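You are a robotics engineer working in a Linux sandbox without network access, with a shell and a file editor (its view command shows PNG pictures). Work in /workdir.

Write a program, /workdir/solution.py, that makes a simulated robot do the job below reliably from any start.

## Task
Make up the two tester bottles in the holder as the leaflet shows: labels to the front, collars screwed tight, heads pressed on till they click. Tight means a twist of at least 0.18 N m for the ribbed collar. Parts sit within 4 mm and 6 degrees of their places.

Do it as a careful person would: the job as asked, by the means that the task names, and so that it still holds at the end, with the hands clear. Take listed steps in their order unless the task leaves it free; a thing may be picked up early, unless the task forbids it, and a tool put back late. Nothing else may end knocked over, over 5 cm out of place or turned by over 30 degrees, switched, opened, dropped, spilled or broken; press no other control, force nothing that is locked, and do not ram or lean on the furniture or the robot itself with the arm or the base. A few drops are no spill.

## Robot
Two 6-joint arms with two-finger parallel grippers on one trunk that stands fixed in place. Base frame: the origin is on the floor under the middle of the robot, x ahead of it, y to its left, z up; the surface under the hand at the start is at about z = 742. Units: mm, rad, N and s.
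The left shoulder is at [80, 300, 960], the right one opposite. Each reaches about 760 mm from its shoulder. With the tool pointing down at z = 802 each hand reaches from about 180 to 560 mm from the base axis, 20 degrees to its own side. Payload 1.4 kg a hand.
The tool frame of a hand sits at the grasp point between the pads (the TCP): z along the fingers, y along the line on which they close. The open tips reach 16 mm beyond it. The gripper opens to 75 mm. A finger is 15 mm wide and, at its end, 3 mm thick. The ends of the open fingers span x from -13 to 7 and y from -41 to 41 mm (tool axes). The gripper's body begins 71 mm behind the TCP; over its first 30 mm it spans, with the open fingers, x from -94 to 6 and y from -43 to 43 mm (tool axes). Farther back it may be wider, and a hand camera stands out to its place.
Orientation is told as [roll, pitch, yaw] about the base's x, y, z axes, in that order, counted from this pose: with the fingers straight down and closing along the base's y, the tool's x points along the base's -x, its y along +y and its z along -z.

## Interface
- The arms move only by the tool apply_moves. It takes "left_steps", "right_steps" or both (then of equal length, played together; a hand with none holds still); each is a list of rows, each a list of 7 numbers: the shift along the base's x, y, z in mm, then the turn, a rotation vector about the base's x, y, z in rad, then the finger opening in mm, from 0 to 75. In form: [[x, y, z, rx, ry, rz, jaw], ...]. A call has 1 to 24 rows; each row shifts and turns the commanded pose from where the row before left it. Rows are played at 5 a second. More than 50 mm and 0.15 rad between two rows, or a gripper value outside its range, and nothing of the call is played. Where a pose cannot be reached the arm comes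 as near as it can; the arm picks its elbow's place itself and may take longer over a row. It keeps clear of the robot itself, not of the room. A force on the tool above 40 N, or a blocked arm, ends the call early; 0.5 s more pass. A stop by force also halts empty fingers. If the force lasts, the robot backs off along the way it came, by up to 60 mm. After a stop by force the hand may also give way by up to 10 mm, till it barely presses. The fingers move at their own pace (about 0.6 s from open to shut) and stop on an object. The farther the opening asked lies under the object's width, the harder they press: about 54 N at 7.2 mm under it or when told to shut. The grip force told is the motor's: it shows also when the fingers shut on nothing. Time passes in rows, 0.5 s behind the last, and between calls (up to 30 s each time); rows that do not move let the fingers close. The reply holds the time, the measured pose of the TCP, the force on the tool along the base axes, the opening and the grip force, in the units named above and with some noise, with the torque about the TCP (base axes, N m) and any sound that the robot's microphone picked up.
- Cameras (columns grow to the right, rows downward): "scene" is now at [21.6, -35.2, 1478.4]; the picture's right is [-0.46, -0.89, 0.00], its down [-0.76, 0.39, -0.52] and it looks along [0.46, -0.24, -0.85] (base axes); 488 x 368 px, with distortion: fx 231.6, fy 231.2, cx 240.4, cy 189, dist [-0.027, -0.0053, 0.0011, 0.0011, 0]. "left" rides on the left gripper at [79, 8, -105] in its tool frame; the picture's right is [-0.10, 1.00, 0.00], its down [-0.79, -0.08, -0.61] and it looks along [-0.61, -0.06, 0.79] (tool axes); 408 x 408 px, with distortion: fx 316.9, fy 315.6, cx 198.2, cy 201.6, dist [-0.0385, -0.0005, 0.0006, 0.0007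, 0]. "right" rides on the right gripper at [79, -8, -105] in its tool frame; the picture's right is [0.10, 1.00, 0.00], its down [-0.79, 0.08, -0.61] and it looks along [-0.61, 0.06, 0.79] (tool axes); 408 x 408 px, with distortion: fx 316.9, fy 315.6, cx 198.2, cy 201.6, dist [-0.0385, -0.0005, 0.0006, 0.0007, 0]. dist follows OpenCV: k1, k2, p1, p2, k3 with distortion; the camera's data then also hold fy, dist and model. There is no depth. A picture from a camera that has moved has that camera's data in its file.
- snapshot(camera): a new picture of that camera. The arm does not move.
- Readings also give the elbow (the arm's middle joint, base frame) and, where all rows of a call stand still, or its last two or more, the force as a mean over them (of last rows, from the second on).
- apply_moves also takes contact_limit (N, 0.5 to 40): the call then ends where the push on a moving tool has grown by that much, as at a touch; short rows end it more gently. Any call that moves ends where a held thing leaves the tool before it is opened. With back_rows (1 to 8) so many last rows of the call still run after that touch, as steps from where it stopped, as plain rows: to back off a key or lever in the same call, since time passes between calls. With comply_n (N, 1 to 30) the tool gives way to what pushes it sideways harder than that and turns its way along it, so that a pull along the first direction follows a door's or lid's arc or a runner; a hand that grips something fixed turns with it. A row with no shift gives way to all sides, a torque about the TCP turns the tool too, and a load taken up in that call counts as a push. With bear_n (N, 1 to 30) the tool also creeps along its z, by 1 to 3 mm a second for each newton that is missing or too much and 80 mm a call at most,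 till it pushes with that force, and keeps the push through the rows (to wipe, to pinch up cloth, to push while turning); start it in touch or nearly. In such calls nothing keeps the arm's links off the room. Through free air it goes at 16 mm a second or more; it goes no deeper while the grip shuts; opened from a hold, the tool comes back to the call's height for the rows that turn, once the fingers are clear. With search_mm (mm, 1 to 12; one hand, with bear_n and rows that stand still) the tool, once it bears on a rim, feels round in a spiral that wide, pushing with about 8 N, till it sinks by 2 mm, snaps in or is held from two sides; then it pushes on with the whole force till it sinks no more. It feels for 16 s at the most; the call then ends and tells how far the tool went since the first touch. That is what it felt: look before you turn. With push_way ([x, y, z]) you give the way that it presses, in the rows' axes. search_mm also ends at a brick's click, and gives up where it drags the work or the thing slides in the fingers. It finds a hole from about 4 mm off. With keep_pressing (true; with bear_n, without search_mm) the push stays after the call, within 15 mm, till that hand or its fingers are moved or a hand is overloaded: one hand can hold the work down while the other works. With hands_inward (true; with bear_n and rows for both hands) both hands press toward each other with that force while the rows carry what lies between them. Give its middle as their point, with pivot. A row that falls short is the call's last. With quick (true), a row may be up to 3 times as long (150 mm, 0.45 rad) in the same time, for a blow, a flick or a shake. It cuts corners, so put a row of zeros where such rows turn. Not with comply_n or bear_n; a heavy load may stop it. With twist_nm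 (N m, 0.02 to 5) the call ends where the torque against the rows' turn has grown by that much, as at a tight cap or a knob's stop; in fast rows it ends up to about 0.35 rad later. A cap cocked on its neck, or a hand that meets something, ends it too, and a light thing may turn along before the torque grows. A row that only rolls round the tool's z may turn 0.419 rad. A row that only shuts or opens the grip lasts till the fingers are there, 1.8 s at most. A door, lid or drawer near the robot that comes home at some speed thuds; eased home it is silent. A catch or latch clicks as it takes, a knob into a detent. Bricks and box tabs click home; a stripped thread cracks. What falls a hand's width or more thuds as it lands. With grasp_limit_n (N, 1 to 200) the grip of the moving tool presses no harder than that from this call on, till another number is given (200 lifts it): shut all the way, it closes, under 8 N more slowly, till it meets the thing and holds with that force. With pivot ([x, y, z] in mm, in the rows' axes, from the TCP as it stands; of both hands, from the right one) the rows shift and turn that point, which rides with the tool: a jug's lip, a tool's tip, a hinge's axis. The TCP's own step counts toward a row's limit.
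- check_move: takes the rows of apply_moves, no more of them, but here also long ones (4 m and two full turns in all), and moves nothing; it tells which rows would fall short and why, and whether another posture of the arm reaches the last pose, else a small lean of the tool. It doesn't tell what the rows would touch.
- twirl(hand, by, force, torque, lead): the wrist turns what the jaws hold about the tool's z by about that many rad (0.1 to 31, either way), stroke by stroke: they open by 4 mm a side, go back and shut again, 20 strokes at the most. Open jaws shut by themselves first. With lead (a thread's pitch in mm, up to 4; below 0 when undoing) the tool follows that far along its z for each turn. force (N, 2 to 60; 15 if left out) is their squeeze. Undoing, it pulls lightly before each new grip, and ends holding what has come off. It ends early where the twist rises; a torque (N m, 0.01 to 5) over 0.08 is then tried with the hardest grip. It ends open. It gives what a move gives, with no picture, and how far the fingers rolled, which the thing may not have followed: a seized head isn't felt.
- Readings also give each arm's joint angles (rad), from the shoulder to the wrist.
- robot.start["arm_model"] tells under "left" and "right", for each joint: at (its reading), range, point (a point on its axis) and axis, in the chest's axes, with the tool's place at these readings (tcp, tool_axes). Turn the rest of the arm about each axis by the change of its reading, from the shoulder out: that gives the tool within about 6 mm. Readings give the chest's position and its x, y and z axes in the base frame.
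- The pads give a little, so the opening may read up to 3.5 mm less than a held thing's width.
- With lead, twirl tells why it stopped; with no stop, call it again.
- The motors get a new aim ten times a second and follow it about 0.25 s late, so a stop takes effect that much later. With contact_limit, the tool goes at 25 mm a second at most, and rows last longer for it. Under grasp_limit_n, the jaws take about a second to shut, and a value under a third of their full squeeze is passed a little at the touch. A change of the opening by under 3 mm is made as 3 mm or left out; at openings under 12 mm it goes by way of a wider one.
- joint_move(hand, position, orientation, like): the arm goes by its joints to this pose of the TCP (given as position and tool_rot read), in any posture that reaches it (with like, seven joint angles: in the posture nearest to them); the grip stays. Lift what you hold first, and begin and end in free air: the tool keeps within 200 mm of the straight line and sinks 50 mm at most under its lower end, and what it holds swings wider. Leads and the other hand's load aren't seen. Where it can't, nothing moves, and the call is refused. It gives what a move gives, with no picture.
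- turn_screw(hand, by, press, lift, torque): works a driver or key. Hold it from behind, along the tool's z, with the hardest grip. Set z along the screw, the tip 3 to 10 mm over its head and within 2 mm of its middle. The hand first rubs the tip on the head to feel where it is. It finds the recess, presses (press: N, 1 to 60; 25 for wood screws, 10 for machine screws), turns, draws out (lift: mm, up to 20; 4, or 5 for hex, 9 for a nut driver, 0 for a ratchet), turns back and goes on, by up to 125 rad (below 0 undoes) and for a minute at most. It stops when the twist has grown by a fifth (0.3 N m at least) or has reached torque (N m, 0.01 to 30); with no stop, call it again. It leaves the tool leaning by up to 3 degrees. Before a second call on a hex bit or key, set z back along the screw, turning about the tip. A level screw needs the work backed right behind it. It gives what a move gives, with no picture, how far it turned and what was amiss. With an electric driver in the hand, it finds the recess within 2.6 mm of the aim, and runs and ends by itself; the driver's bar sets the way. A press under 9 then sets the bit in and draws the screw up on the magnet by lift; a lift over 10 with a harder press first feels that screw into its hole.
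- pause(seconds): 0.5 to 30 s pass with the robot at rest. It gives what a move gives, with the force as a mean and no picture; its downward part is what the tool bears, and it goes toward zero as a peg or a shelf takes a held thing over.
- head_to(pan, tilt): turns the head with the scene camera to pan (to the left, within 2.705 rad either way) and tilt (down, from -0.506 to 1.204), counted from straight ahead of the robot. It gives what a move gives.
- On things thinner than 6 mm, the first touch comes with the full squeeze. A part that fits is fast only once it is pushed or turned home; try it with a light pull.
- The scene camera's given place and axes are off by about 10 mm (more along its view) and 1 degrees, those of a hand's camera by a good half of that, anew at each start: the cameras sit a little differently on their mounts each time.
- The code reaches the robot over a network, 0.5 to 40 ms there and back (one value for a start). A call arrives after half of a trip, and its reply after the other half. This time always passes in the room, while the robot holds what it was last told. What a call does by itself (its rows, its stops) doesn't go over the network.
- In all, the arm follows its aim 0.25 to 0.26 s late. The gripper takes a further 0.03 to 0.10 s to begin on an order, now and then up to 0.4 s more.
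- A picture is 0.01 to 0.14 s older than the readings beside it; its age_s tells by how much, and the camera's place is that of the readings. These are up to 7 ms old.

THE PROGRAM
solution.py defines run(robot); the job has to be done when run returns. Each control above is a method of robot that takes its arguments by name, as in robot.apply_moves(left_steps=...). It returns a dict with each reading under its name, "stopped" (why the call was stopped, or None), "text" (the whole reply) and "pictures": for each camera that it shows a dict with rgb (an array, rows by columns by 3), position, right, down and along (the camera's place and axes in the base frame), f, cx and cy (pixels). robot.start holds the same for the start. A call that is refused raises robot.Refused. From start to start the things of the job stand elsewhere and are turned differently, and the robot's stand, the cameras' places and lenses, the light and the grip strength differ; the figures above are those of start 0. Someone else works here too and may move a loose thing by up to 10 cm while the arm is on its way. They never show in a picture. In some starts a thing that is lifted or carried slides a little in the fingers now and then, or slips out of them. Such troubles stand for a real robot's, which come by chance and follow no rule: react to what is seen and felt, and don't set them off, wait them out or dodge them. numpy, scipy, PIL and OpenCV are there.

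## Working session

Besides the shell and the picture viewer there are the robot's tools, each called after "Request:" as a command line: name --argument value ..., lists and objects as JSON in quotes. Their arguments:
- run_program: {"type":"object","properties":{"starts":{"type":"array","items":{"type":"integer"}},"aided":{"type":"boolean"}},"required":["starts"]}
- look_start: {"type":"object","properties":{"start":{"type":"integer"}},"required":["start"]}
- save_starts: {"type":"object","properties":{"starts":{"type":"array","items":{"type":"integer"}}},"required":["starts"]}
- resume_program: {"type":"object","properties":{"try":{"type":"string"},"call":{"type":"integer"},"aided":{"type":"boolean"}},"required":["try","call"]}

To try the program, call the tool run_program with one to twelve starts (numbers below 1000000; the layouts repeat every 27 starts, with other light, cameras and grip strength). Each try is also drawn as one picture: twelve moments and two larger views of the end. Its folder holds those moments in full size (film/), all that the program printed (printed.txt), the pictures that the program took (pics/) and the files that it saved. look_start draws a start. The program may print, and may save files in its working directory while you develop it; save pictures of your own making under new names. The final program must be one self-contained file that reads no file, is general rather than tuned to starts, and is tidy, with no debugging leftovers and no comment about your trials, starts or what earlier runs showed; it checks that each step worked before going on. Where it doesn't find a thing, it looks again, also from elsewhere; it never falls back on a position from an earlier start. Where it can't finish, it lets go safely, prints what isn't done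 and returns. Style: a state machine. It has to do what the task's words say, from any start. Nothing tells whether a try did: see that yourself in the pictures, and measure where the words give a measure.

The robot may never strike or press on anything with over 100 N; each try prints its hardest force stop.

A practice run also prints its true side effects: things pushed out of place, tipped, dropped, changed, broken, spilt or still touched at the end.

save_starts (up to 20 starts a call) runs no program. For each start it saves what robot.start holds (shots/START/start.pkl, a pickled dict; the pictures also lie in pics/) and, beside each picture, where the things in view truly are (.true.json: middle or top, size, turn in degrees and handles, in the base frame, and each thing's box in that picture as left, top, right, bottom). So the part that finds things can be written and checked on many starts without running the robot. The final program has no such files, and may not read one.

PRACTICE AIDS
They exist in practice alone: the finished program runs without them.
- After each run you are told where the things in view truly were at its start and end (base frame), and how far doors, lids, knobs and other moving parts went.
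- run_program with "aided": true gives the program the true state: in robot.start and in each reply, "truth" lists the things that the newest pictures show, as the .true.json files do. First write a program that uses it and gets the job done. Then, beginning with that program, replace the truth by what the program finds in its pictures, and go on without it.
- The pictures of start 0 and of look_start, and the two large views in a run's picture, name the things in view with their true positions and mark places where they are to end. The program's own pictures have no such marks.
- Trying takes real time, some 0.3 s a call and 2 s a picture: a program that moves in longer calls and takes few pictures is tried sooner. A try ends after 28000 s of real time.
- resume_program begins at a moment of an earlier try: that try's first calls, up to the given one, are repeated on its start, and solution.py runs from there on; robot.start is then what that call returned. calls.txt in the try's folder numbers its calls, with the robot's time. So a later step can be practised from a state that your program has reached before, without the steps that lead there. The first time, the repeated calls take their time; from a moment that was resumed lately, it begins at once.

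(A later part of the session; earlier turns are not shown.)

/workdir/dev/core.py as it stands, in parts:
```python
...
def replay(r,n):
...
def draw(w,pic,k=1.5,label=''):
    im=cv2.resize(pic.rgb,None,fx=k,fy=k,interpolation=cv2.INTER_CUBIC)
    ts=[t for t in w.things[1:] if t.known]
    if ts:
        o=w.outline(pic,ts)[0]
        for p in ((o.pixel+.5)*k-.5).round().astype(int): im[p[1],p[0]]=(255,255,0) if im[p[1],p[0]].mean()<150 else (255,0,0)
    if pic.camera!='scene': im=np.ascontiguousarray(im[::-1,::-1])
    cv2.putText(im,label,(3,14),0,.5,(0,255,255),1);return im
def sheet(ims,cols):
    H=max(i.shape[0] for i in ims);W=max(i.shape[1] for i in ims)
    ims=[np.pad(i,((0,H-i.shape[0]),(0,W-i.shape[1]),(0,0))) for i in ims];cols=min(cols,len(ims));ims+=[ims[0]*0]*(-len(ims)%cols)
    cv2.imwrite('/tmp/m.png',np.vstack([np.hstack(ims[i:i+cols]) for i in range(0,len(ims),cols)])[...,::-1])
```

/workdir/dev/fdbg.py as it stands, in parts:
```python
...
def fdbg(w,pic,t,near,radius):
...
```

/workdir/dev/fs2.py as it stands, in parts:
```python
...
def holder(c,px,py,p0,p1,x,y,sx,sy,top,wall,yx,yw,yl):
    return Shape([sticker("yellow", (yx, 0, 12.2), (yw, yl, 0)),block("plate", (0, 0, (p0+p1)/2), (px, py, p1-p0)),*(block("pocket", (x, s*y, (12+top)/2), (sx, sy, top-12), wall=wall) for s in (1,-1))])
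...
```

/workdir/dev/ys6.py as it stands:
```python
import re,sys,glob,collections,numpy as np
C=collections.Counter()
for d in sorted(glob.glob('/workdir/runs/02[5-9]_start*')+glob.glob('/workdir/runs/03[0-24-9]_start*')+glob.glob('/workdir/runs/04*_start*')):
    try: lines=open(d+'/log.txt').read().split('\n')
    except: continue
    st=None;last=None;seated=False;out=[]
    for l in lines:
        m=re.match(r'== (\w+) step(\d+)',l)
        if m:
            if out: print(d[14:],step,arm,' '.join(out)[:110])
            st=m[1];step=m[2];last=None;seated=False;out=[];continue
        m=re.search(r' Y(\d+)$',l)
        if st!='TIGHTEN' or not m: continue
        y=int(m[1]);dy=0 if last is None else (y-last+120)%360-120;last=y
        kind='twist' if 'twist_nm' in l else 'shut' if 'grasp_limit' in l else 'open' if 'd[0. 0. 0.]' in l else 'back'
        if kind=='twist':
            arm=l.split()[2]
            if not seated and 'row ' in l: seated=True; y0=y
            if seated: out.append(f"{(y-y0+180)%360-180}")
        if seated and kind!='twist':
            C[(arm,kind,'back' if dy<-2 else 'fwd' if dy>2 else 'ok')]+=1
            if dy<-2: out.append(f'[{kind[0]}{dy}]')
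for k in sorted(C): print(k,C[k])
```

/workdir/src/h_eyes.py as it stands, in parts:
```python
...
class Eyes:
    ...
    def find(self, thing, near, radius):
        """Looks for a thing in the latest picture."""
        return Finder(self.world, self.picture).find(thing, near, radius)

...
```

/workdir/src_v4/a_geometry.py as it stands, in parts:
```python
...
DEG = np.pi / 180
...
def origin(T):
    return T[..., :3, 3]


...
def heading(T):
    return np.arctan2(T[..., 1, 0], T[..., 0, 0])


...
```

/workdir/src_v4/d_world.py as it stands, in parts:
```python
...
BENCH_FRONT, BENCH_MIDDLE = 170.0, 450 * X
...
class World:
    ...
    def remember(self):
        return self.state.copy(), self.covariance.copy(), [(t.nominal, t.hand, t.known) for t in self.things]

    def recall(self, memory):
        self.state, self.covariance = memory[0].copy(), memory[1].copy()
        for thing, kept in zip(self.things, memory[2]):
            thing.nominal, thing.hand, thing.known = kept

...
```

Request:
run_program --starts '[31,32,33,34,35,36,37,39,42,43,44,45]' --aided true

```text
start 31: the program ran to its end; ended at 378 s after 124 calls; force stops 0; side effects: none; picture: runs/034_start31/film.png
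truly, at the start (base frame, mm): green bottle middle [517.0, 232.0, 827.0], turned -98.0 degrees; green neck ring middle [593.0, 375.0, 745.0], turned -10.0 degrees; pump middle [508.0, -159.0, 852.0], turned -92.0 degrees; pink bottle middle [504.0, 359.0, 827.0], turned -87.0 degrees; pink neck ring middle [447.0, 383.0, 753.0], turned -13.0 degrees; pump middle [505.0, -229.0, 852.0], turned -92.0 degrees; ribbed collar middle [441.0, -89.0, 757.0], turned -141.0 degrees; pump head middle [405.0, -215.0, 758.0], turned -92.0 degrees; ribbed collar middle [419.0, -165.0, 757.0], turned -92.0 degrees; pump head middle [403.0, -265.0, 758.0], turned -92.0 degrees; bottle holder middle [438.0, 63.0, 765.0], turned -92.0 degrees; bottle board middle [467.0, 307.0, 743.0], turned -87.0 degrees; pump board middle [458.0, -193.0, 823.0], turned -92.0 degrees
truly, at the end (base frame, mm): green bottle middle [444.0, 113.0, 831.0], turned -92.0 degrees; green neck ring middle [574.0, 392.0, 746.0], turned 9.0 degrees; pump middle [508.0, -159.0, 852.0], turned -92.0 degrees; pink bottle middle [647.0, 375.0, 758.0], turned -4.0 degrees; pink neck ring middle [447.0, 383.0, 753.0], turned -13.0 degrees; pump middle [505.0, -229.0, 852.0], turned -92.0 degrees; ribbed collar middle [441.0, -89.0, 757.0], turned -141.0 degrees; pump head middle [405.0, -215.0, 758.0], turned -92.0 degrees; ribbed collar middle [419.0, -165.0, 757.0], turned -92.0 degrees; pump head middle [403.0, -265.0, 758.0], turned -92.0 degrees; bottle board middle [467.0, 307.0, 743.0], turned -87.0 degrees
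pink bottle for the holder: the left arm stopped in row 1: the held thing left the tool
pink bottle for the holder: it can't be got at
pink bottle for the holder: it can't be got at
pink bottle for the holder: it can't be got at
pink bottle for the holder: it can't be got at
pink bottle for the holder: it can't be got at
pink bottle for the holder: it can't be got at
pink bottle for the holder: it can't be got at
pink bottle for the holder: it can't be got at
Not done: pink bottle for the holder; green ring for the green bottle; pink ring for the pink bottle; pump for the green bottle; pump for the pink bottle; collar for the green bottle; collar for the pink bottle; head for the green bottle; head for the pink bottle

start 32: the program ran to its end; ended at 825 s after 554 calls; force stops 0; side effects: none; picture: runs/034_start32/film.png
truly, at the start (base frame, mm): green bottle middle [518.0, 7.0, 819.0], turned -99.0 degrees; green neck ring middle [589.0, 35.0, 737.0], turned 28.0 degrees; pump middle [464.0, -405.0, 844.0], turned -99.0 degrees; pink bottle middle [533.0, 106.0, 819.0], turned -99.0 degrees; pink neck ring middle [405.0, 110.0, 743.0], turned 148.0 degrees; pump middle [453.0, -474.0, 844.0], turned -99.0 degrees; ribbed collar middle [383.0, -349.0, 749.0], turned -99.0 degrees; pump head middle [355.0, -448.0, 750.0], turned -99.0 degrees; ribbed collar middle [376.0, -400.0, 749.0], turned -99.0 degrees; pump head middle [348.0, -497.0, 750.0], turned -99.0 degrees; pump board middle [411.0, -432.0, 815.0], turned -99.0 degrees; bottle holder middle [420.0, -175.0, 757.0], turned -99.0 degrees; bottle board middle [486.0, 62.0, 735.0], turned -99.0 degrees
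truly, at the end (base frame, mm): green bottle middle [432.0, -127.0, 823.0], turned -100.0 degrees; green neck ring middle [432.0, -126.0, 877.0], turned -5.0 degrees; pump middle [433.0, -127.0, 848.0], turned -42.0 degrees; pink bottle middle [416.0, -226.0, 823.0], turned -99.0 degrees; pink neck ring middle [417.0, -226.0, 877.0], turned -145.0 degrees; pump middle [417.0, -226.0, 848.0], turned -72.0 degrees; ribbed collar middle [432.0, -127.0, 898.0], turned -48.0 degrees; pump head middle [420.0, -124.0, 942.0], turned -102.0 degrees; ribbed collar middle [417.0, -226.0, 898.0], turned -33.0 degrees; pump head middle [404.0, -224.0, 942.0], turned -102.0 degrees; pump board middle [411.0, -432.0, 815.0], turned -99.0 degrees
pink ring for the pink bottle: the right arm stopped in row 1: the held thing left the tool
Both testers are made up.

start 33: the program ran to its end; ended at 839 s after 600 calls; force stops 0; side effects: none; picture: runs/034_start33/film.png
truly, at the start (base frame, mm): green bottle middle [579.0, 113.0, 833.0], turned -106.0 degrees; green neck ring middle [490.0, 258.0, 757.0], turned 74.0 degrees; pump middle [502.0, -284.0, 857.0], turned -104.0 degrees; pink bottle middle [606.0, 209.0, 833.0], turned -106.0 degrees; pink neck ring middle [546.0, 184.0, 759.0], turned -108.0 degrees; pump middle [485.0, -352.0, 857.0], turned -104.0 degrees; ribbed collar middle [415.0, -222.0, 763.0], turned 71.0 degrees; pump head middle [389.0, -317.0, 764.0], turned -104.0 degrees; ribbed collar middle [414.0, -271.0, 763.0], turned -104.0 degrees; pump head middle [377.0, -365.0, 764.0], turned -104.0 degrees; pump board middle [447.0, -306.0, 829.0], turned -104.0 degrees; bottle board middle [554.0, 171.0, 749.0], turned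 -106.0 degrees
truly, at the end (base frame, mm): green bottle middle [495.0, -5.0, 837.0], turned -104.0 degrees; green neck ring middle [495.0, -4.0, 891.0], turned 83.0 degrees; pump middle [496.0, -4.0, 861.0], turned -38.0 degrees; pink bottle middle [471.0, -101.0, 837.0], turned -104.0 degrees; pink neck ring middle [471.0, -99.0, 891.0], turned -141.0 degrees; pump middle [470.0, -100.0, 861.0], turned -5.0 degrees; ribbed collar middle [471.0, -101.0, 912.0], turned 77.0 degrees; pump head middle [483.0, -1.0, 956.0], turned -106.0 degrees; ribbed collar middle [495.0, -5.0, 912.0], turned -142.0 degrees; pump head middle [458.0, -97.0, 955.0], turned -107.0 degrees; pump board middle [447.0, -306.0, 829.0], turned -104.0 degrees
pump for the pink bottle: the right arm stopped in row 1: the held thing left the tool
Both testers are made up.

start 34: the program ran to its end; ended at 536 s after 255 calls; force stops 0; side effects: none; picture: runs/034_start34/film.png
truly, at the start (base frame, mm): green bottle middle [517.0, -28.0, 829.0], turned -110.0 degrees; green neck ring middle [439.0, 117.0, 754.0], turned 18.0 degrees; pump middle [421.0, -430.0, 854.0], turned -104.0 degrees; pink bottle middle [552.0, 66.0, 829.0], turned -110.0 degrees; pink neck ring middle [441.0, -22.0, 755.0], turned -74.0 degrees; pump middle [404.0, -498.0, 854.0], turned -104.0 degrees; ribbed collar middle [346.0, -367.0, 759.0], turned -104.0 degrees; pump head middle [321.0, -468.0, 760.0], turned -83.0 degrees; ribbed collar middle [334.0, -417.0, 759.0], turned -104.0 degrees; pump head middle [297.0, -511.0, 760.0], turned -104.0 degrees; pump board middle [366.0, -452.0, 825.0], turned -104.0 degrees; bottle holder middle [398.0, -197.0, 767.0], turned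 -104.0 degrees; bottle board middle [497.0, 33.0, 745.0], turned -110.0 degrees
truly, at the end (base frame, mm): green bottle middle [415.0, -150.0, 833.0], turned -103.0 degrees; green neck ring middle [416.0, -150.0, 887.0], turned 21.0 degrees; pump middle [415.0, -150.0, 858.0], turned -68.0 degrees; pink bottle middle [392.0, -247.0, 833.0], turned -104.0 degrees; pink neck ring middle [392.0, -247.0, 887.0], turned -101.0 degrees; pump middle [336.0, -336.0, 752.0], turned -117.0 degrees; ribbed collar middle [346.0, -367.0, 759.0], turned -104.0 degrees; pump head middle [321.0, -468.0, 760.0], turned -83.0 degrees; ribbed collar middle [334.0, -417.0, 759.0], turned -104.0 degrees; pump head middle [297.0, -511.0, 760.0], turned -104.0 degrees; pump board middle [366.0, -452.0, 825.0], turned -104.0 degrees; teal t-shirt middle [529.0, -708.0, 769.0], its own corners (two of the hem, then the upper outer ends) [[586.0, -741.0, 743.0], [579.0, -649.0, 743.0], [556.0, -616.0, 742.0], [552.0, -798.0, 742.0]], the middle of its top edge [438.0, -664.0, 743.0], 20% lying open; bottle holder middle [398.0, -197.0, 767.0], turned -104.0 degrees
pump for the pink bottle: the right arm stopped in row 1: the held thing left the tool
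pump for the pink bottle: it can't be got at
pump for the pink bottle: it can't be got at
pump for the pink bottle: it can't be got at
pump for the pink bottle: it can't be got at
pump for the pink bottle: it can't be got at
pump for the pink bottle: it can't be got at
pump for the pink bottle: it can't be got at
pump for the pink bottle: it can't be got at
Not done: pump for the pink bottle; collar for the green bottle; collar for the pink bottle; head for the green bottle; head for the pink bottle

start 35: the program ran to its end; ended at 289 s after 215 calls; force stops 0; side effects: none; picture: runs/034_start35/film.png
truly, at the start (base frame, mm): green bottle middle [541.0, 99.0, 826.0], turned -76.0 degrees; green neck ring middle [408.0, 175.0, 751.0], turned -86.0 degrees; pump middle [520.0, -314.0, 851.0], turned -94.0 degrees; pink bottle middle [531.0, 203.0, 826.0], turned -92.0 degrees; pink neck ring middle [403.0, 103.0, 750.0], turned 174.0 degrees; pump middle [516.0, -384.0, 851.0], turned -94.0 degrees; ribbed collar middle [450.0, -264.0, 756.0], turned 24.0 degrees; pump head middle [416.0, -366.0, 757.0], turned -94.0 degrees; ribbed collar middle [432.0, -317.0, 756.0], turned -94.0 degrees; pump head middle [412.0, -416.0, 757.0], turned -94.0 degrees; pump board middle [470.0, -346.0, 822.0], turned -94.0 degrees; bottle holder middle [451.0, -89.0, 764.0], turned -92.0 degrees; bottle board middle [490.0, 155.0, 742.0], turned -92.0 degrees
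truly, at the end (base frame, mm): green bottle middle [541.0, 99.0, 826.0], turned -76.0 degrees; green neck ring middle [408.0, 175.0, 751.0], turned -86.0 degrees; pump middle [520.0, -314.0, 851.0], turned -94.0 degrees; pink bottle middle [531.0, 203.0, 826.0], turned -92.0 degrees; pink neck ring middle [403.0, 103.0, 750.0], turned 174.0 degrees; pump middle [516.0, -384.0, 851.0], turned -94.0 degrees; ribbed collar middle [450.0, -264.0, 756.0], turned 24.0 degrees; pump head middle [416.0, -366.0, 757.0], turned -94.0 degrees; ribbed collar middle [432.0, -317.0, 756.0], turned -94.0 degrees; pump head middle [412.0, -416.0, 757.0], turned -94.0 degrees; pump board middle [470.0, -346.0, 822.0], turned -94.0 degrees
green bottle for the holder: not found: pump board
green bottle for the holder: not found: pump board
green bottle for the holder: not found: pump board
green bottle for the holder: not found: pump board
green bottle for the holder: not found: pump board
green bottle for the holder: not found: pump board
green bottle for the holder: not found: pump board
green bottle for the holder: not found: pump board
green bottle for the holder: not found: pump board
Not done: green bottle for the holder; pink bottle for the holder; green ring for the green bottle; pink ring for the pink bottle; pump for the green bottle; pump for the pink bottle; collar for the green bottle; collar for the pink bottle; head for the green bottle; head for the pink bottle

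start 36: the program ran to its end; ended at 1080 s after 646 calls; force stops 0; side effects: none; picture: runs/034_start36/film.png
truly, at the start (base frame, mm): green bottle middle [527.0, 227.0, 832.0], turned 18.0 degrees; green neck ring middle [493.0, 358.0, 758.0], turned -84.0 degrees; pump middle [537.0, -184.0, 857.0], turned -92.0 degrees; pink bottle middle [551.0, 331.0, 832.0], turned -92.0 degrees; pink neck ring middle [616.0, 202.0, 750.0], turned -133.0 degrees; pump middle [534.0, -254.0, 857.0], turned -92.0 degrees; ribbed collar middle [471.0, -129.0, 762.0], turned -159.0 degrees; pump head middle [434.0, -238.0, 763.0], turned -92.0 degrees; ribbed collar middle [449.0, -189.0, 762.0], turned -92.0 degrees; pump head middle [432.0, -288.0, 763.0], turned -92.0 degrees; pump board middle [488.0, -217.0, 828.0], turned -92.0 degrees; bottle board middle [509.0, 283.0, 748.0], turned -92.0 degrees; bottle holder middle [468.0, 39.0, 770.0], turned -92.0 degrees; teal t-shirt middle [699.0, -435.0, 772.0], its own corners (two of the hem, then the upper outer ends) [[761.0, -455.0, 745.0], [736.0, -367.0, 745.0], [707.0, -339.0, 745.0], [739.0, -519.0, 745.0]], the middle of its top edge [600.0, -409.0, 746.0], 20% lying open; orange towel middle [723.0, 484.0, 770.0], its own corners [[765.0, 364.0, 745.0], [679.0, 495.0, 747.0], [766.0, 523.0, 781.0], [755.0, 405.0, 786.0]], 17% lying open; tester leaflet middle [780.0, 93.0, 876.0], turned -87.0 degrees
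truly, at the end (base frame, mm): green bottle middle [475.0, 89.0, 836.0], turned -92.0 degrees; green neck ring middle [474.0, 88.0, 890.0], turned -142.0 degrees; pump middle [476.0, 89.0, 861.0], turned -61.0 degrees; pink bottle middle [471.0, -11.0, 836.0], turned -94.0 degrees; pink neck ring middle [472.0, -11.0, 890.0], turned -166.0 degrees; pump middle [471.0, -11.0, 861.0], turned -69.0 degrees; ribbed collar middle [475.0, 89.0, 911.0], turned 179.0 degrees; pump head middle [262.0, -27.0, 755.0], turned 64.0 degrees; ribbed collar middle [471.0, -11.0, 911.0], turned -81.0 degrees; pump head middle [463.0, 90.0, 955.0], turned -95.0 degrees
collar for the pink bottle: it is not where it was
head for the green bottle: the right arm stopped in row 1: the held thing left the tool
head for the green bottle: it does not sit right
head for the green bottle: it is not where it was
head for the pink bottle: it can't be got at
head for the pink bottle: it can't be got at
head for the pink bottle: it can't be got at
head for the pink bottle: it can't be got at
head for the pink bottle: it can't be got at
head for the pink bottle: it can't be got at
head for the pink bottle: it can't be got at
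head for the pink bottle: it can't be got at
head for the pink bottle: it can't be got at
Not done: head for the pink bottle

start 37: the program ran to its end; ended at 1474 s after 668 calls; force stops 0; side effects: none; picture: runs/034_start37/film.png
truly, at the start (base frame, mm): green bottle middle [418.0, 378.0, 831.0], turned -79.0 degrees; green neck ring middle [336.0, 457.0, 757.0], turned -106.0 degrees; pump middle [548.0, -13.0, 856.0], turned -75.0 degrees; pink bottle middle [413.0, 470.0, 831.0], turned -162.0 degrees; pink neck ring middle [498.0, 413.0, 749.0], turned -138.0 degrees; pump middle [566.0, -80.0, 856.0], turned -75.0 degrees; ribbed collar middle [452.0, 6.0, 761.0], turned -75.0 degrees; pump head middle [465.0, -95.0, 762.0], turned -75.0 degrees; ribbed collar middle [465.0, -44.0, 761.0], turned -75.0 degrees; pump head middle [478.0, -144.0, 762.0], turned -75.0 degrees; pump board middle [510.0, -59.0, 827.0], turned -75.0 degrees; bottle board middle [369.0, 420.0, 747.0], turned -79.0 degrees; teal t-shirt middle [776.0, -205.0, 771.0], its own corners (two of the hem, then the upper outer ends) [[842.0, -206.0, 745.0], [792.0, -129.0, 745.0], [756.0, -111.0, 745.0], [840.0, -273.0, 745.0]], the middle of its top edge [675.0, -210.0, 745.0], 20% lying open
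truly, at the end (base frame, mm): green bottle middle [408.0, 230.0, 835.0], turned -77.0 degrees; green neck ring middle [410.0, 230.0, 889.0], turned -149.0 degrees; pump middle [408.0, 230.0, 860.0], turned -23.0 degrees; pink bottle middle [434.0, 133.0, 835.0], turned -73.0 degrees; pink neck ring middle [434.0, 133.0, 889.0], turned -167.0 degrees; pump middle [434.0, 133.0, 860.0], turned -47.0 degrees; ribbed collar middle [304.0, -60.0, 754.0], turned 116.0 degrees; pump head middle [465.0, -96.0, 762.0], turned -75.0 degrees; ribbed collar middle [408.0, 230.0, 910.0], turned -51.0 degrees; pump head middle [478.0, -144.0, 762.0], turned -75.0 degrees; bottle board middle [369.0, 420.0, 747.0], turned -79.0 degrees; orange towel middle [528.0, 680.0, 770.0], its own corners [[604.0, 578.0, 745.0], [483.0, 677.0, 747.0], [558.0, 730.0, 781.0], [582.0, 614.0, 786.0]], 17% lying open
pink ring for the pink bottle: it is not where it was
collar for the pink bottle: the left arm stopped in row 1: the held thing left the tool
collar for the pink bottle: no grip on it has served
collar for the pink bottle: no grip on it has served
collar for the pink bottle: no grip on it has served
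collar for the pink bottle: no grip on it has served
collar for the pink bottle: no grip on it has served
collar for the pink bottle: no grip on it has served
collar for the pink bottle: no grip on it has served
collar for the pink bottle: no grip on it has served
Not done: collar for the pink bottle; head for the green bottle; head for the pink bottle

start 39: the program ran to its end; ended at 515 s after 264 calls; force stops 0; side effects: none; picture: runs/034_start39/film.png
truly, at the start (base frame, mm): green bottle middle [489.0, 329.0, 828.0], turned -88.0 degrees; green neck ring middle [357.0, 357.0, 751.0], turned 15.0 degrees; pump middle [559.0, -69.0, 853.0], turned -73.0 degrees; pink bottle middle [499.0, 462.0, 828.0], turned -95.0 degrees; pink neck ring middle [434.0, 357.0, 754.0], turned -95.0 degrees; pump middle [579.0, -136.0, 853.0], turned -73.0 degrees; ribbed collar middle [478.0, -40.0, 758.0], turned 88.0 degrees; pump head middle [479.0, -155.0, 759.0], turned -73.0 degrees; ribbed collar middle [477.0, -103.0, 758.0], turned -73.0 degrees; pump head middle [494.0, -203.0, 759.0], turned -73.0 degrees; pump board middle [523.0, -117.0, 824.0], turned -73.0 degrees; bottle board middle [448.0, 378.0, 744.0], turned -88.0 degrees; teal t-shirt middle [782.0, -280.0, 768.0], its own corners (two of the hem, then the upper outer ends) [[848.0, -286.0, 742.0], [803.0, -205.0, 742.0], [769.0, -184.0, 741.0], [841.0, -352.0, 741.0]], the middle of its top edge [681.0, -277.0, 742.0], 20% lying open
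truly, at the end (base frame, mm): green bottle middle [446.0, 180.0, 832.0], turned -79.0 degrees; green neck ring middle [447.0, 181.0, 886.0], turned -14.0 degrees; pump middle [445.0, 180.0, 857.0], turned -50.0 degrees; pink bottle middle [465.0, 82.0, 832.0], turned -79.0 degrees; pink neck ring middle [464.0, 82.0, 886.0], turned -135.0 degrees; pump middle [509.0, -36.0, 761.0], turned -22.0 degrees; ribbed collar middle [477.0, -39.0, 758.0], turned 91.0 degrees; pump head middle [479.0, -155.0, 759.0], turned -73.0 degrees; ribbed collar middle [477.0, -103.0, 758.0], turned -73.0 degrees; pump head middle [494.0, -203.0, 759.0], turned -73.0 degrees; bottle board middle [448.0, 378.0, 744.0], turned -88.0 degrees
pump for the pink bottle: the right arm stopped in row 1: the held thing left the tool
pump for the pink bottle: it can't be got at
pump for the pink bottle: it can't be got at
pump for the pink bottle: it can't be got at
pump for the pink bottle: it can't be got at
pump for the pink bottle: it can't be got at
pump for the pink bottle: it can't be got at
pump for the pink bottle: it can't be got at
pump for the pink bottle: it can't be got at
Not done: pump for the pink bottle; collar for the green bottle; collar for the pink bottle; head for the green bottle; head for the pink bottle

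start 42: the program ran to its end; ended at 842 s after 589 calls; force stops 0; side effects: none; picture: runs/034_start42/film.png
truly, at the start (base frame, mm): green bottle middle [589.0, 53.0, 819.0], turned -103.0 degrees; green neck ring middle [466.0, 173.0, 737.0], turned 56.0 degrees; pump middle [555.0, -351.0, 844.0], turned -96.0 degrees; pink bottle middle [598.0, 170.0, 819.0], turned -151.0 degrees; pink neck ring middle [504.0, 112.0, 745.0], turned -24.0 degrees; pump middle [548.0, -421.0, 844.0], turned -96.0 degrees; ribbed collar middle [461.0, -274.0, 749.0], turned -168.0 degrees; pump head middle [449.0, -400.0, 750.0], turned -96.0 degrees; ribbed collar middle [467.0, -351.0, 749.0], turned -96.0 degrees; pump head middle [444.0, -449.0, 750.0], turned -96.0 degrees; pump board middle [504.0, -381.0, 815.0], turned -96.0 degrees; bottle board middle [561.0, 110.0, 735.0], turned -103.0 degrees
truly, at the end (base frame, mm): green bottle middle [509.0, -75.0, 823.0], turned -97.0 degrees; green neck ring middle [508.0, -76.0, 877.0], turned 26.0 degrees; pump middle [510.0, -76.0, 848.0], turned -59.0 degrees; pink bottle middle [499.0, -175.0, 823.0], turned -96.0 degrees; pink neck ring middle [498.0, -174.0, 877.0], turned -62.0 degrees; pump middle [499.0, -175.0, 848.0], turned -65.0 degrees; ribbed collar middle [509.0, -75.0, 898.0], turned -179.0 degrees; pump head middle [497.0, -74.0, 942.0], turned -99.0 degrees; ribbed collar middle [499.0, -175.0, 898.0], turned -48.0 degrees; pump head middle [486.0, -173.0, 942.0], turned -98.0 degrees; pump board middle [504.0, -381.0, 815.0], turned -96.0 degrees
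pink bottle for the holder: it has turned in the fingers
pink ring for the pink bottle: the right arm stopped in row 1: the held thing left the tool
Both testers are made up.

start 43: the program ran to its end; ended at 520 s after 256 calls; force stops 0; side effects: none; picture: runs/034_start43/film.png
truly, at the start (base frame, mm): green bottle middle [505.0, 45.0, 830.0], turned -7.0 degrees; green neck ring middle [418.0, 203.0, 753.0], turned 56.0 degrees; pump middle [448.0, -348.0, 855.0], turned -101.0 degrees; pink bottle middle [542.0, 158.0, 830.0], turned -101.0 degrees; pink neck ring middle [446.0, 86.0, 756.0], turned -101.0 degrees; ribbed collar middle [371.0, -289.0, 760.0], turned -101.0 degrees; pump head middle [338.0, -386.0, 761.0], turned -101.0 degrees; ribbed collar middle [360.0, -340.0, 760.0], turned -101.0 degrees; pump head middle [328.0, -435.0, 761.0], turned -101.0 degrees; pump board middle [394.0, -373.0, 826.0], turned -101.0 degrees; bottle holder middle [415.0, -117.0, 768.0], turned -101.0 degrees; bottle board middle [493.0, 117.0, 746.0], turned -101.0 degrees
truly, at the end (base frame, mm): green bottle middle [430.0, -70.0, 834.0], turned -101.0 degrees; green neck ring middle [430.0, -69.0, 888.0], turned 30.0 degrees; pump middle [430.0, -70.0, 859.0], turned -62.0 degrees; pink bottle middle [411.0, -167.0, 834.0], turned -101.0 degrees; pink neck ring middle [410.0, -166.0, 888.0], turned -131.0 degrees; pump middle [574.0, -242.0, 750.0], turned -50.0 degrees; ribbed collar middle [371.0, -289.0, 760.0], turned -101.0 degrees; pump head middle [338.0, -386.0, 761.0], turned -101.0 degrees; ribbed collar middle [360.0, -340.0, 760.0], turned -101.0 degrees; pump head middle [328.0, -435.0, 761.0], turned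 -101.0 degrees; pump board middle [394.0, -373.0, 826.0], turned -101.0 degrees
pump for the pink bottle: the right arm stopped in row 1: the held thing left the tool
pump for the pink bottle: it can't be got at
pump for the pink bottle: it can't be got at
pump for the pink bottle: it can't be got at
pump for the pink bottle: it can't be got at
pump for the pink bottle: it can't be got at
pump for the pink bottle: it can't be got at
pump for the pink bottle: it can't be got at
pump for the pink bottle: it can't be got at
Not done: pump for the pink bottle; collar for the green bottle; collar for the pink bottle; head for the green bottle; head for the pink bottle

start 44: the program ran to its end; ended at 575 s after 266 calls; force stops 0; side effects: none; picture: runs/034_start44/film.png
truly, at the start (base frame, mm): green bottle middle [543.0, 86.0, 836.0], turned -80.0 degrees; green neck ring middle [599.0, 208.0, 754.0], turned -92.0 degrees; pump middle [540.0, -307.0, 861.0], turned -88.0 degrees; pink bottle middle [531.0, 209.0, 836.0], turned -90.0 degrees; pink neck ring middle [396.0, 133.0, 759.0], turned 170.0 degrees; ribbed collar middle [450.0, -267.0, 766.0], turned -88.0 degrees; pump head middle [441.0, -370.0, 767.0], turned -88.0 degrees; ribbed collar middle [452.0, -319.0, 766.0], turned -88.0 degrees; pump head middle [443.0, -420.0, 767.0], turned -88.0 degrees; pump board middle [493.0, -344.0, 832.0], turned -88.0 degrees; bottle board middle [492.0, 159.0, 752.0], turned -90.0 degrees; bottle holder middle [463.0, -86.0, 774.0], turned -90.0 degrees; orange towel middle [696.0, 370.0, 775.0], its own corners [[744.0, 252.0, 750.0], [651.0, 379.0, 752.0], [737.0, 411.0, 786.0], [732.0, 293.0, 791.0]], 17% lying open; teal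 t-shirt middle [717.0, -549.0, 776.0], its own corners (two of the hem, then the upper outer ends) [[780.0, -566.0, 750.0], [751.0, -479.0, 750.0], [720.0, -453.0, 749.0], [761.0, -631.0, 749.0]], the middle of its top edge [617.0, -528.0, 750.0], 20% lying open
truly, at the end (base frame, mm): green bottle middle [468.0, -37.0, 840.0], turned -91.0 degrees; green neck ring middle [468.0, -37.0, 894.0], turned -121.0 degrees; pump middle [468.0, -36.0, 865.0], turned -63.0 degrees; pink bottle middle [469.0, -137.0, 840.0], turned -91.0 degrees; pink neck ring middle [469.0, -137.0, 894.0], turned 167.0 degrees; pump middle [552.0, -352.0, 763.0], turned 149.0 degrees; ribbed collar middle [450.0, -267.0, 766.0], turned -88.0 degrees; pump head middle [441.0, -370.0, 767.0], turned -87.0 degrees; ribbed collar middle [452.0, -319.0, 766.0], turned -88.0 degrees; pump head middle [443.0, -420.0, 767.0], turned -89.0 degrees; pump board middle [493.0, -344.0, 832.0], turned -88.0 degrees
pump for the pink bottle: the right arm stopped in row 1: the held thing left the tool
pump for the pink bottle: it can't be got at
pump for the pink bottle: it can't be got at
pump for the pink bottle: it can't be got at
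pump for the pink bottle: it can't be got at
pump for the pink bottle: it can't be got at
pump for the pink bottle: it can't be got at
pump for the pink bottle: it can't be got at
pump for the pink bottle: it can't be got at
Not done: pump for the pink bottle; collar for the green bottle; collar for the pink bottle; head for the green bottle; head for the pink bottle

start 45: the program ran to its end; ended at 318 s after 77 calls; force stops 0; side effects: none; picture: runs/034_start45/film.png
truly, at the start (base frame, mm): green bottle middle [599.0, 212.0, 831.0], turned -95.0 degrees; green neck ring middle [530.0, 351.0, 757.0], turned 97.0 degrees; pump middle [587.0, -204.0, 856.0], turned -93.0 degrees; pink bottle middle [607.0, 312.0, 831.0], turned -95.0 degrees; pink neck ring middle [534.0, 198.0, 757.0], turned 57.0 degrees; pump middle [583.0, -274.0, 856.0], turned -93.0 degrees; ribbed collar middle [487.0, -122.0, 759.0], turned -7.0 degrees; pump head middle [483.0, -257.0, 762.0], turned -93.0 degrees; ribbed collar middle [481.0, -189.0, 761.0], turned -179.0 degrees; pump head middle [480.0, -307.0, 762.0], turned -93.0 degrees; pump board middle [537.0, -236.0, 827.0], turned -93.0 degrees; bottle holder middle [521.0, 20.0, 769.0], turned -93.0 degrees; teal t-shirt middle [745.0, -457.0, 771.0], its own corners (two of the hem, then the upper outer ends) [[807.0, -478.0, 745.0], [783.0, -390.0, 745.0], [755.0, -361.0, 745.0], [785.0, -541.0, 745.0]], the middle of its top edge [647.0, -430.0, 745.0], 20% lying open
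truly, at the end (base frame, mm): green bottle middle [671.0, 185.0, 767.0], turned -92.0 degrees; green neck ring middle [530.0, 351.0, 757.0], turned 97.0 degrees; pump middle [587.0, -204.0, 856.0], turned -93.0 degrees; pink bottle middle [607.0, 312.0, 831.0], turned -95.0 degrees; pink neck ring middle [534.0, 198.0, 757.0], turned 57.0 degrees; pump middle [583.0, -274.0, 856.0], turned -93.0 degrees; ribbed collar middle [487.0, -122.0, 759.0], turned -7.0 degrees; pump head middle [483.0, -257.0, 762.0], turned -93.0 degrees; ribbed collar middle [481.0, -189.0, 761.0], turned -179.0 degrees; pump head middle [480.0, -307.0, 762.0], turned -93.0 degrees
green bottle for the holder: the left arm stopped in row 1: the held thing left the tool
green bottle for the holder: it can't be got at
green bottle for the holder: it can't be got at
green bottle for the holder: it can't be got at
green bottle for the holder: it can't be got at
green bottle for the holder: it can't be got at
green bottle for the holder: it can't be got at
green bottle for the holder: it can't be got at
green bottle for the holder: it can't be got at
Not done: green bottle for the holder; pink bottle for the holder; green ring for the green bottle; pink ring for the pink bottle; pump for the green bottle; pump for the pink bottle; collar for the green bottle; collar for the pink bottle; head for the green bottle; head for the pink bottle
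```

```bash
cd /workdir && grep -E 'find|^  p' runs/034_start35/log.txt | head -24 | cut -c1-200; python3 dev/ys6.py | grep 034; cat dev/t9.py; cat src/b_shapes.py | sed -n '1,260p' | grep -n -A14 'PUMP_BOARD\b\|^PAINTS\|^RACK' | head -70
```

```text
  p1 l le226:93
  p2 l le206:98
  p3 r ri217:98
  p4 r ri204:91
  p5 s 
  find ho True [443.8 -95.6 743.1] h-2 t0 
  find pubo False [0. 0. 0.] h0 t0 ([470.0, -346.0, 822.0], -94.0, 0)
  find grbo True [542.1  94.3 743.5] h14 t0 ([541.0, 99.0, 826.0], -76.0, 0)
  find pibo True [534.9 202.2 743.9] h-0 t0 ([531.0, 203.0, 826.0], -92.0, 0)
  find bobo True [ 464.  -338.8  743.8] h-4 t0 
  p6 s ho275:78 bobo100:82 grbo80:85 pibo70:79 T[ 4.6 -4.3 -2.1]
  find pubo False [0. 0. 0.] h0 t0 ([470.0, -346.0, 822.0], -94.0, 0)
  p7 s ho272:78 bobo107:88 grbo80:82 pibo73:82 T[ 3.9 -3.8 -1.7]
  find pubo False [0. 0. 0.] h0 t0 ([470.0, -346.0, 822.0], -94.0, 0)
  p8 l ho460:75 bobo24:87 grbo188:72 pibo201:79 T[-1.  -7.9 -3.3] T[-7.  -6.4  4.3]
  find pubo False [0. 0. 0.] h0 t0 ([470.0, -346.0, 822.0], -94.0, 0)
  p9 r ho633:71 bobo135:96 grbo34:78 pibo92:91 T[  1.  -11.4  -5.4] T[-5.2 -8.6  2.2]
  find pubo False [0. 0. 0.] h0 t0 ([470.0, -346.0, 822.0], -94.0, 0)
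  p10 l le226:92 T[  1.  -11.4  -5.4]
  p11 l le206:98 T[  1.  -11.4  -5.4]
  p12 r ri217:98 T[  1.  -11.4  -5.5]
  p13 r ri204:96 T[  1.  -11.5  -5.5]
  p14 s ho285:78 bobo102:81 grbo80:79 pibo73:81 T[ 2.3 -8.9 -5.9]
  find pubo False [0. 0. 0.] h0 t0 ([470.0, -346.0, 822.0], -94.0, 0)
034_start32 6 r 0 [s-7] 0 [s-12] -2 3 3 8 9 [o-28] 3 [s-12] -2 -1 5 5 6
034_start32 7 r 0 0 0
034_start33 6 l 0 [o-14] 1 [o-8] 1 [s-13] -2 [s-6] 0 [s-8] 3 5 7 6
034_start33 7 r 0 [o-8] [s-13] -1 [s-4] -3 0
034_start36 6 l 0 [s-18] -2 [s-6] 0 0 1
034_start36 7 r 0 1 2
034_start37 6 l 0 -1 0
034_start42 6 l 0 [o-6] -3 -2
034_start42 7 r 0 [s-12] -4 3 4 6
from fdbg import *
import sys
ims=[]
for a in sys.argv[1:]:
    r,n,nm=a.split(':')
    job,pic=replay(r,n); w=job.world
    w.observe(pic,[t for t in w.things[1:] if t.known])
    t=next(t for t in w.things if short(t)==nm); print(a,origin(t.pose),tilt(t.pose)/DEG)
    F=fdbg(w,pic,t,origin(t.pose),220)
    ev=np.tanh((F.rival-misfit(F.tone,t.shape.paint,.7*Z))/3); evi=np.repeat(((ev+1)*127).astype(np.uint8)[...,None],3,2)
    px=pic.project(carry(inverse(w.camera_pose(pic))@t.pose,[t.shape.middle+(9,0,10)]))[0].astype(int); print('    tone',F.tone[px[1],px[0]],lit(t.shape.paint,Z))
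    ims+=[cv2.resize(i,None,fx=.8,fy=.8) for i in (draw(w,pic,1),np.ascontiguousarray(evi[::-1,::-1]))]
sheet(ims,4)
4:PAINTS = {
5-    "other": ((0.5, -0.04, -0.17), (0.55, 0.08, 0.12)),
6-    "wood": ((0.0, 0.0, 0.0), (0.13, 0.02, 0.03)),
7-    "board": ((-0.25, -0.06, -0.25), (0.18, 0.02, 0.04)),
8-    "plate": ((0.15, -0.05, -0.22), (0.2, 0.02, 0.05)),
9-    "pocket": ((-0.27, -0.05, -0.23), (0.25, 0.02, 0.05)),
10-    "yellow": ((-0.03, 0.25, 0.22), (0.2, 0.09, 0.11)),
11-    "green": ((-0.25, 0.47, -0.32), (0.27, 0.13, 0.08)),
12-    "pink": ((0.03, -0.46, 0.01), (0.27, 0.12, 0.06)),
13-    "white": ((0.5, -0.05, -0.18), (0.28, 0.025, 0.04)),
14-    "label": ((0.55, -0.04, -0.16), (0.28, 0.06, 0.05)),
15-    "band": ((-0.2, -0.04, -0.2), (0.3, 0.12, 0.07)),
16-    "black": ((-0.7, -0.05, -0.18), (0.3, 0.025, 0.05)),
17-}
18-PAINT = {name: index for index, name in enumerate(PAINTS)}
--
180:RACK_BOARD = Shape([block("board", (0, 0, 4), (160, 210, BOARD_TOP))])
181:RACK = Shape([block("board", (RACK_X, 0, RACK_TOP - 1.5), (36, 150, 3.5)),
182-              *(block("board", (RACK_X, y, 86.5), (35.2, 5.7, 157)) for y in (72.1, -72.1))])
183:PUMP_BOARD = Shape(RACK_BOARD.solids + RACK.solids)
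184-PEGS = Shape([pipe("board", (-39.9, y, 0), (-39.9, y, BOARD_TOP + 9), 4, ()) for y in (-24.3, -74.5)])
185-PUMP = Shape([barrel("white", 0, 106, 2.55, rims=(True, False)), barrel("white", 106, 116, 2.55, 6.9, rims=()),
186-              barrel("white", 116, FLANGE, 6.9, rims=()), barrel("white", FLANGE, 150, 11.6),
187-              barrel("white", 150, STEM_STEP, 5.9), barrel("white", STEM_STEP, 184.5, 4.3, rims=()),
188-              barrel("white", 184.5, STEM_TOP, 4.3, 3, rims=(False, True))],
189-             [beads(2 * Z, 110 * Z, 3), beads(118 * Z, 180 * Z, 7), [(0, 0, 149, 10)]], [(1, 0, 0.06), (1, 0, -0.2)])
190-COLLAR = Shape([barrel("white", 0, 18, 16, bore=13, rims=(True, False)),
191-                barrel("white", 18, 20, 16, bore=6.3, rims=(False, True))],
192-               [beads(11 * out + 5 * Z, 11 * out + 15 * Z, 5) for out in compass(8)], [Z, X, -Z])
193-HEAD = Shape([barrel("black", 0, 11, 8.3, rims=(True, False)), barrel("black", 11, 21, 12, rims=(True, False)),
194-              barrel("black", 21, 22, 12, 11.2, rims=(False, True)),
195-              pipe("black", (-11.5, 0, 16.5), (-30.5, 0, 16.5), 3.5, ()),
196-              pipe("black", (-30, 0, 16.6), (-36.3, 0, 12.6), 3.4, (False, True))],
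197-             [[(0, 0, 8, 8), (0, 0, 13, 12)], beads((-14, 0, 16.5), (-35, 0, 14), 4)],
```

```bash
cd /workdir/dev && cat fdbg.py; cat > t16.py <<'E'
from fdbg import *
job,pic=replay('034_35',5); w=job.world
job.eyes.find(w.holder,BENCH_MIDDLE,480)
F=fdbg(w,pic,w.pump_board,origin(w.holder.pose),480)
for i in range(6):
    m=w.remember(); print(job.eyes.find(w.pump_board,origin(w.holder.pose),480),origin(w.pump_board.pose),heading(w.pump_board.pose)/DEG); 
    if i<5: w.recall(m)
sheet([draw(w,pic,2)],1)
E
python3 t16.py
```

```text
from core import *
def fdbg(w,pic,t,near,radius):
    F=Finder(w,pic); before=w.remember(); t.known=False; F.explain(); o=[]
    for g in F.guesses(t.shape,near,radius):
        s0=F.scores(t.shape,g[None])[0]
        m,s=F.try_out(t,g)
        o.append(f"{origin(t.pose)[:2].round()}h{heading(t.pose)/DEG:.0f}t{tilt(t.pose)/DEG:.0f} {m.due}:{m.share:.2f} s{s0:.2f}/{s:.2f}")
        w.recall(before)
    w.recall(before)
    print('   ',short(t),' | '.join(o[:4])); return F
    pubo [ 456. -342.]h156t0 222:0.36 s0.52/0.52 | [ 453. -353.]h-43t0 220:0.30 s0.45/0.45 | [ 458. -353.]h-162t0 231:0.29 s0.43/0.43 | [ 464. -318.]h3t0 230:0.45 s0.41/0.41
True [ 458.37 -348.04  742.05] -3.607921890193133
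True [ 457.99 -347.74  742.04] -3.608732934650703
True [ 458.65 -348.34  742.13] -3.6366408464693114
True [ 457.95 -348.81  742.07] -3.660924630054219
True [ 458.17 -348.13  742.  ] -3.6148396777670304
True [ 458.34 -347.82  742.09] -3.595148201165583
```

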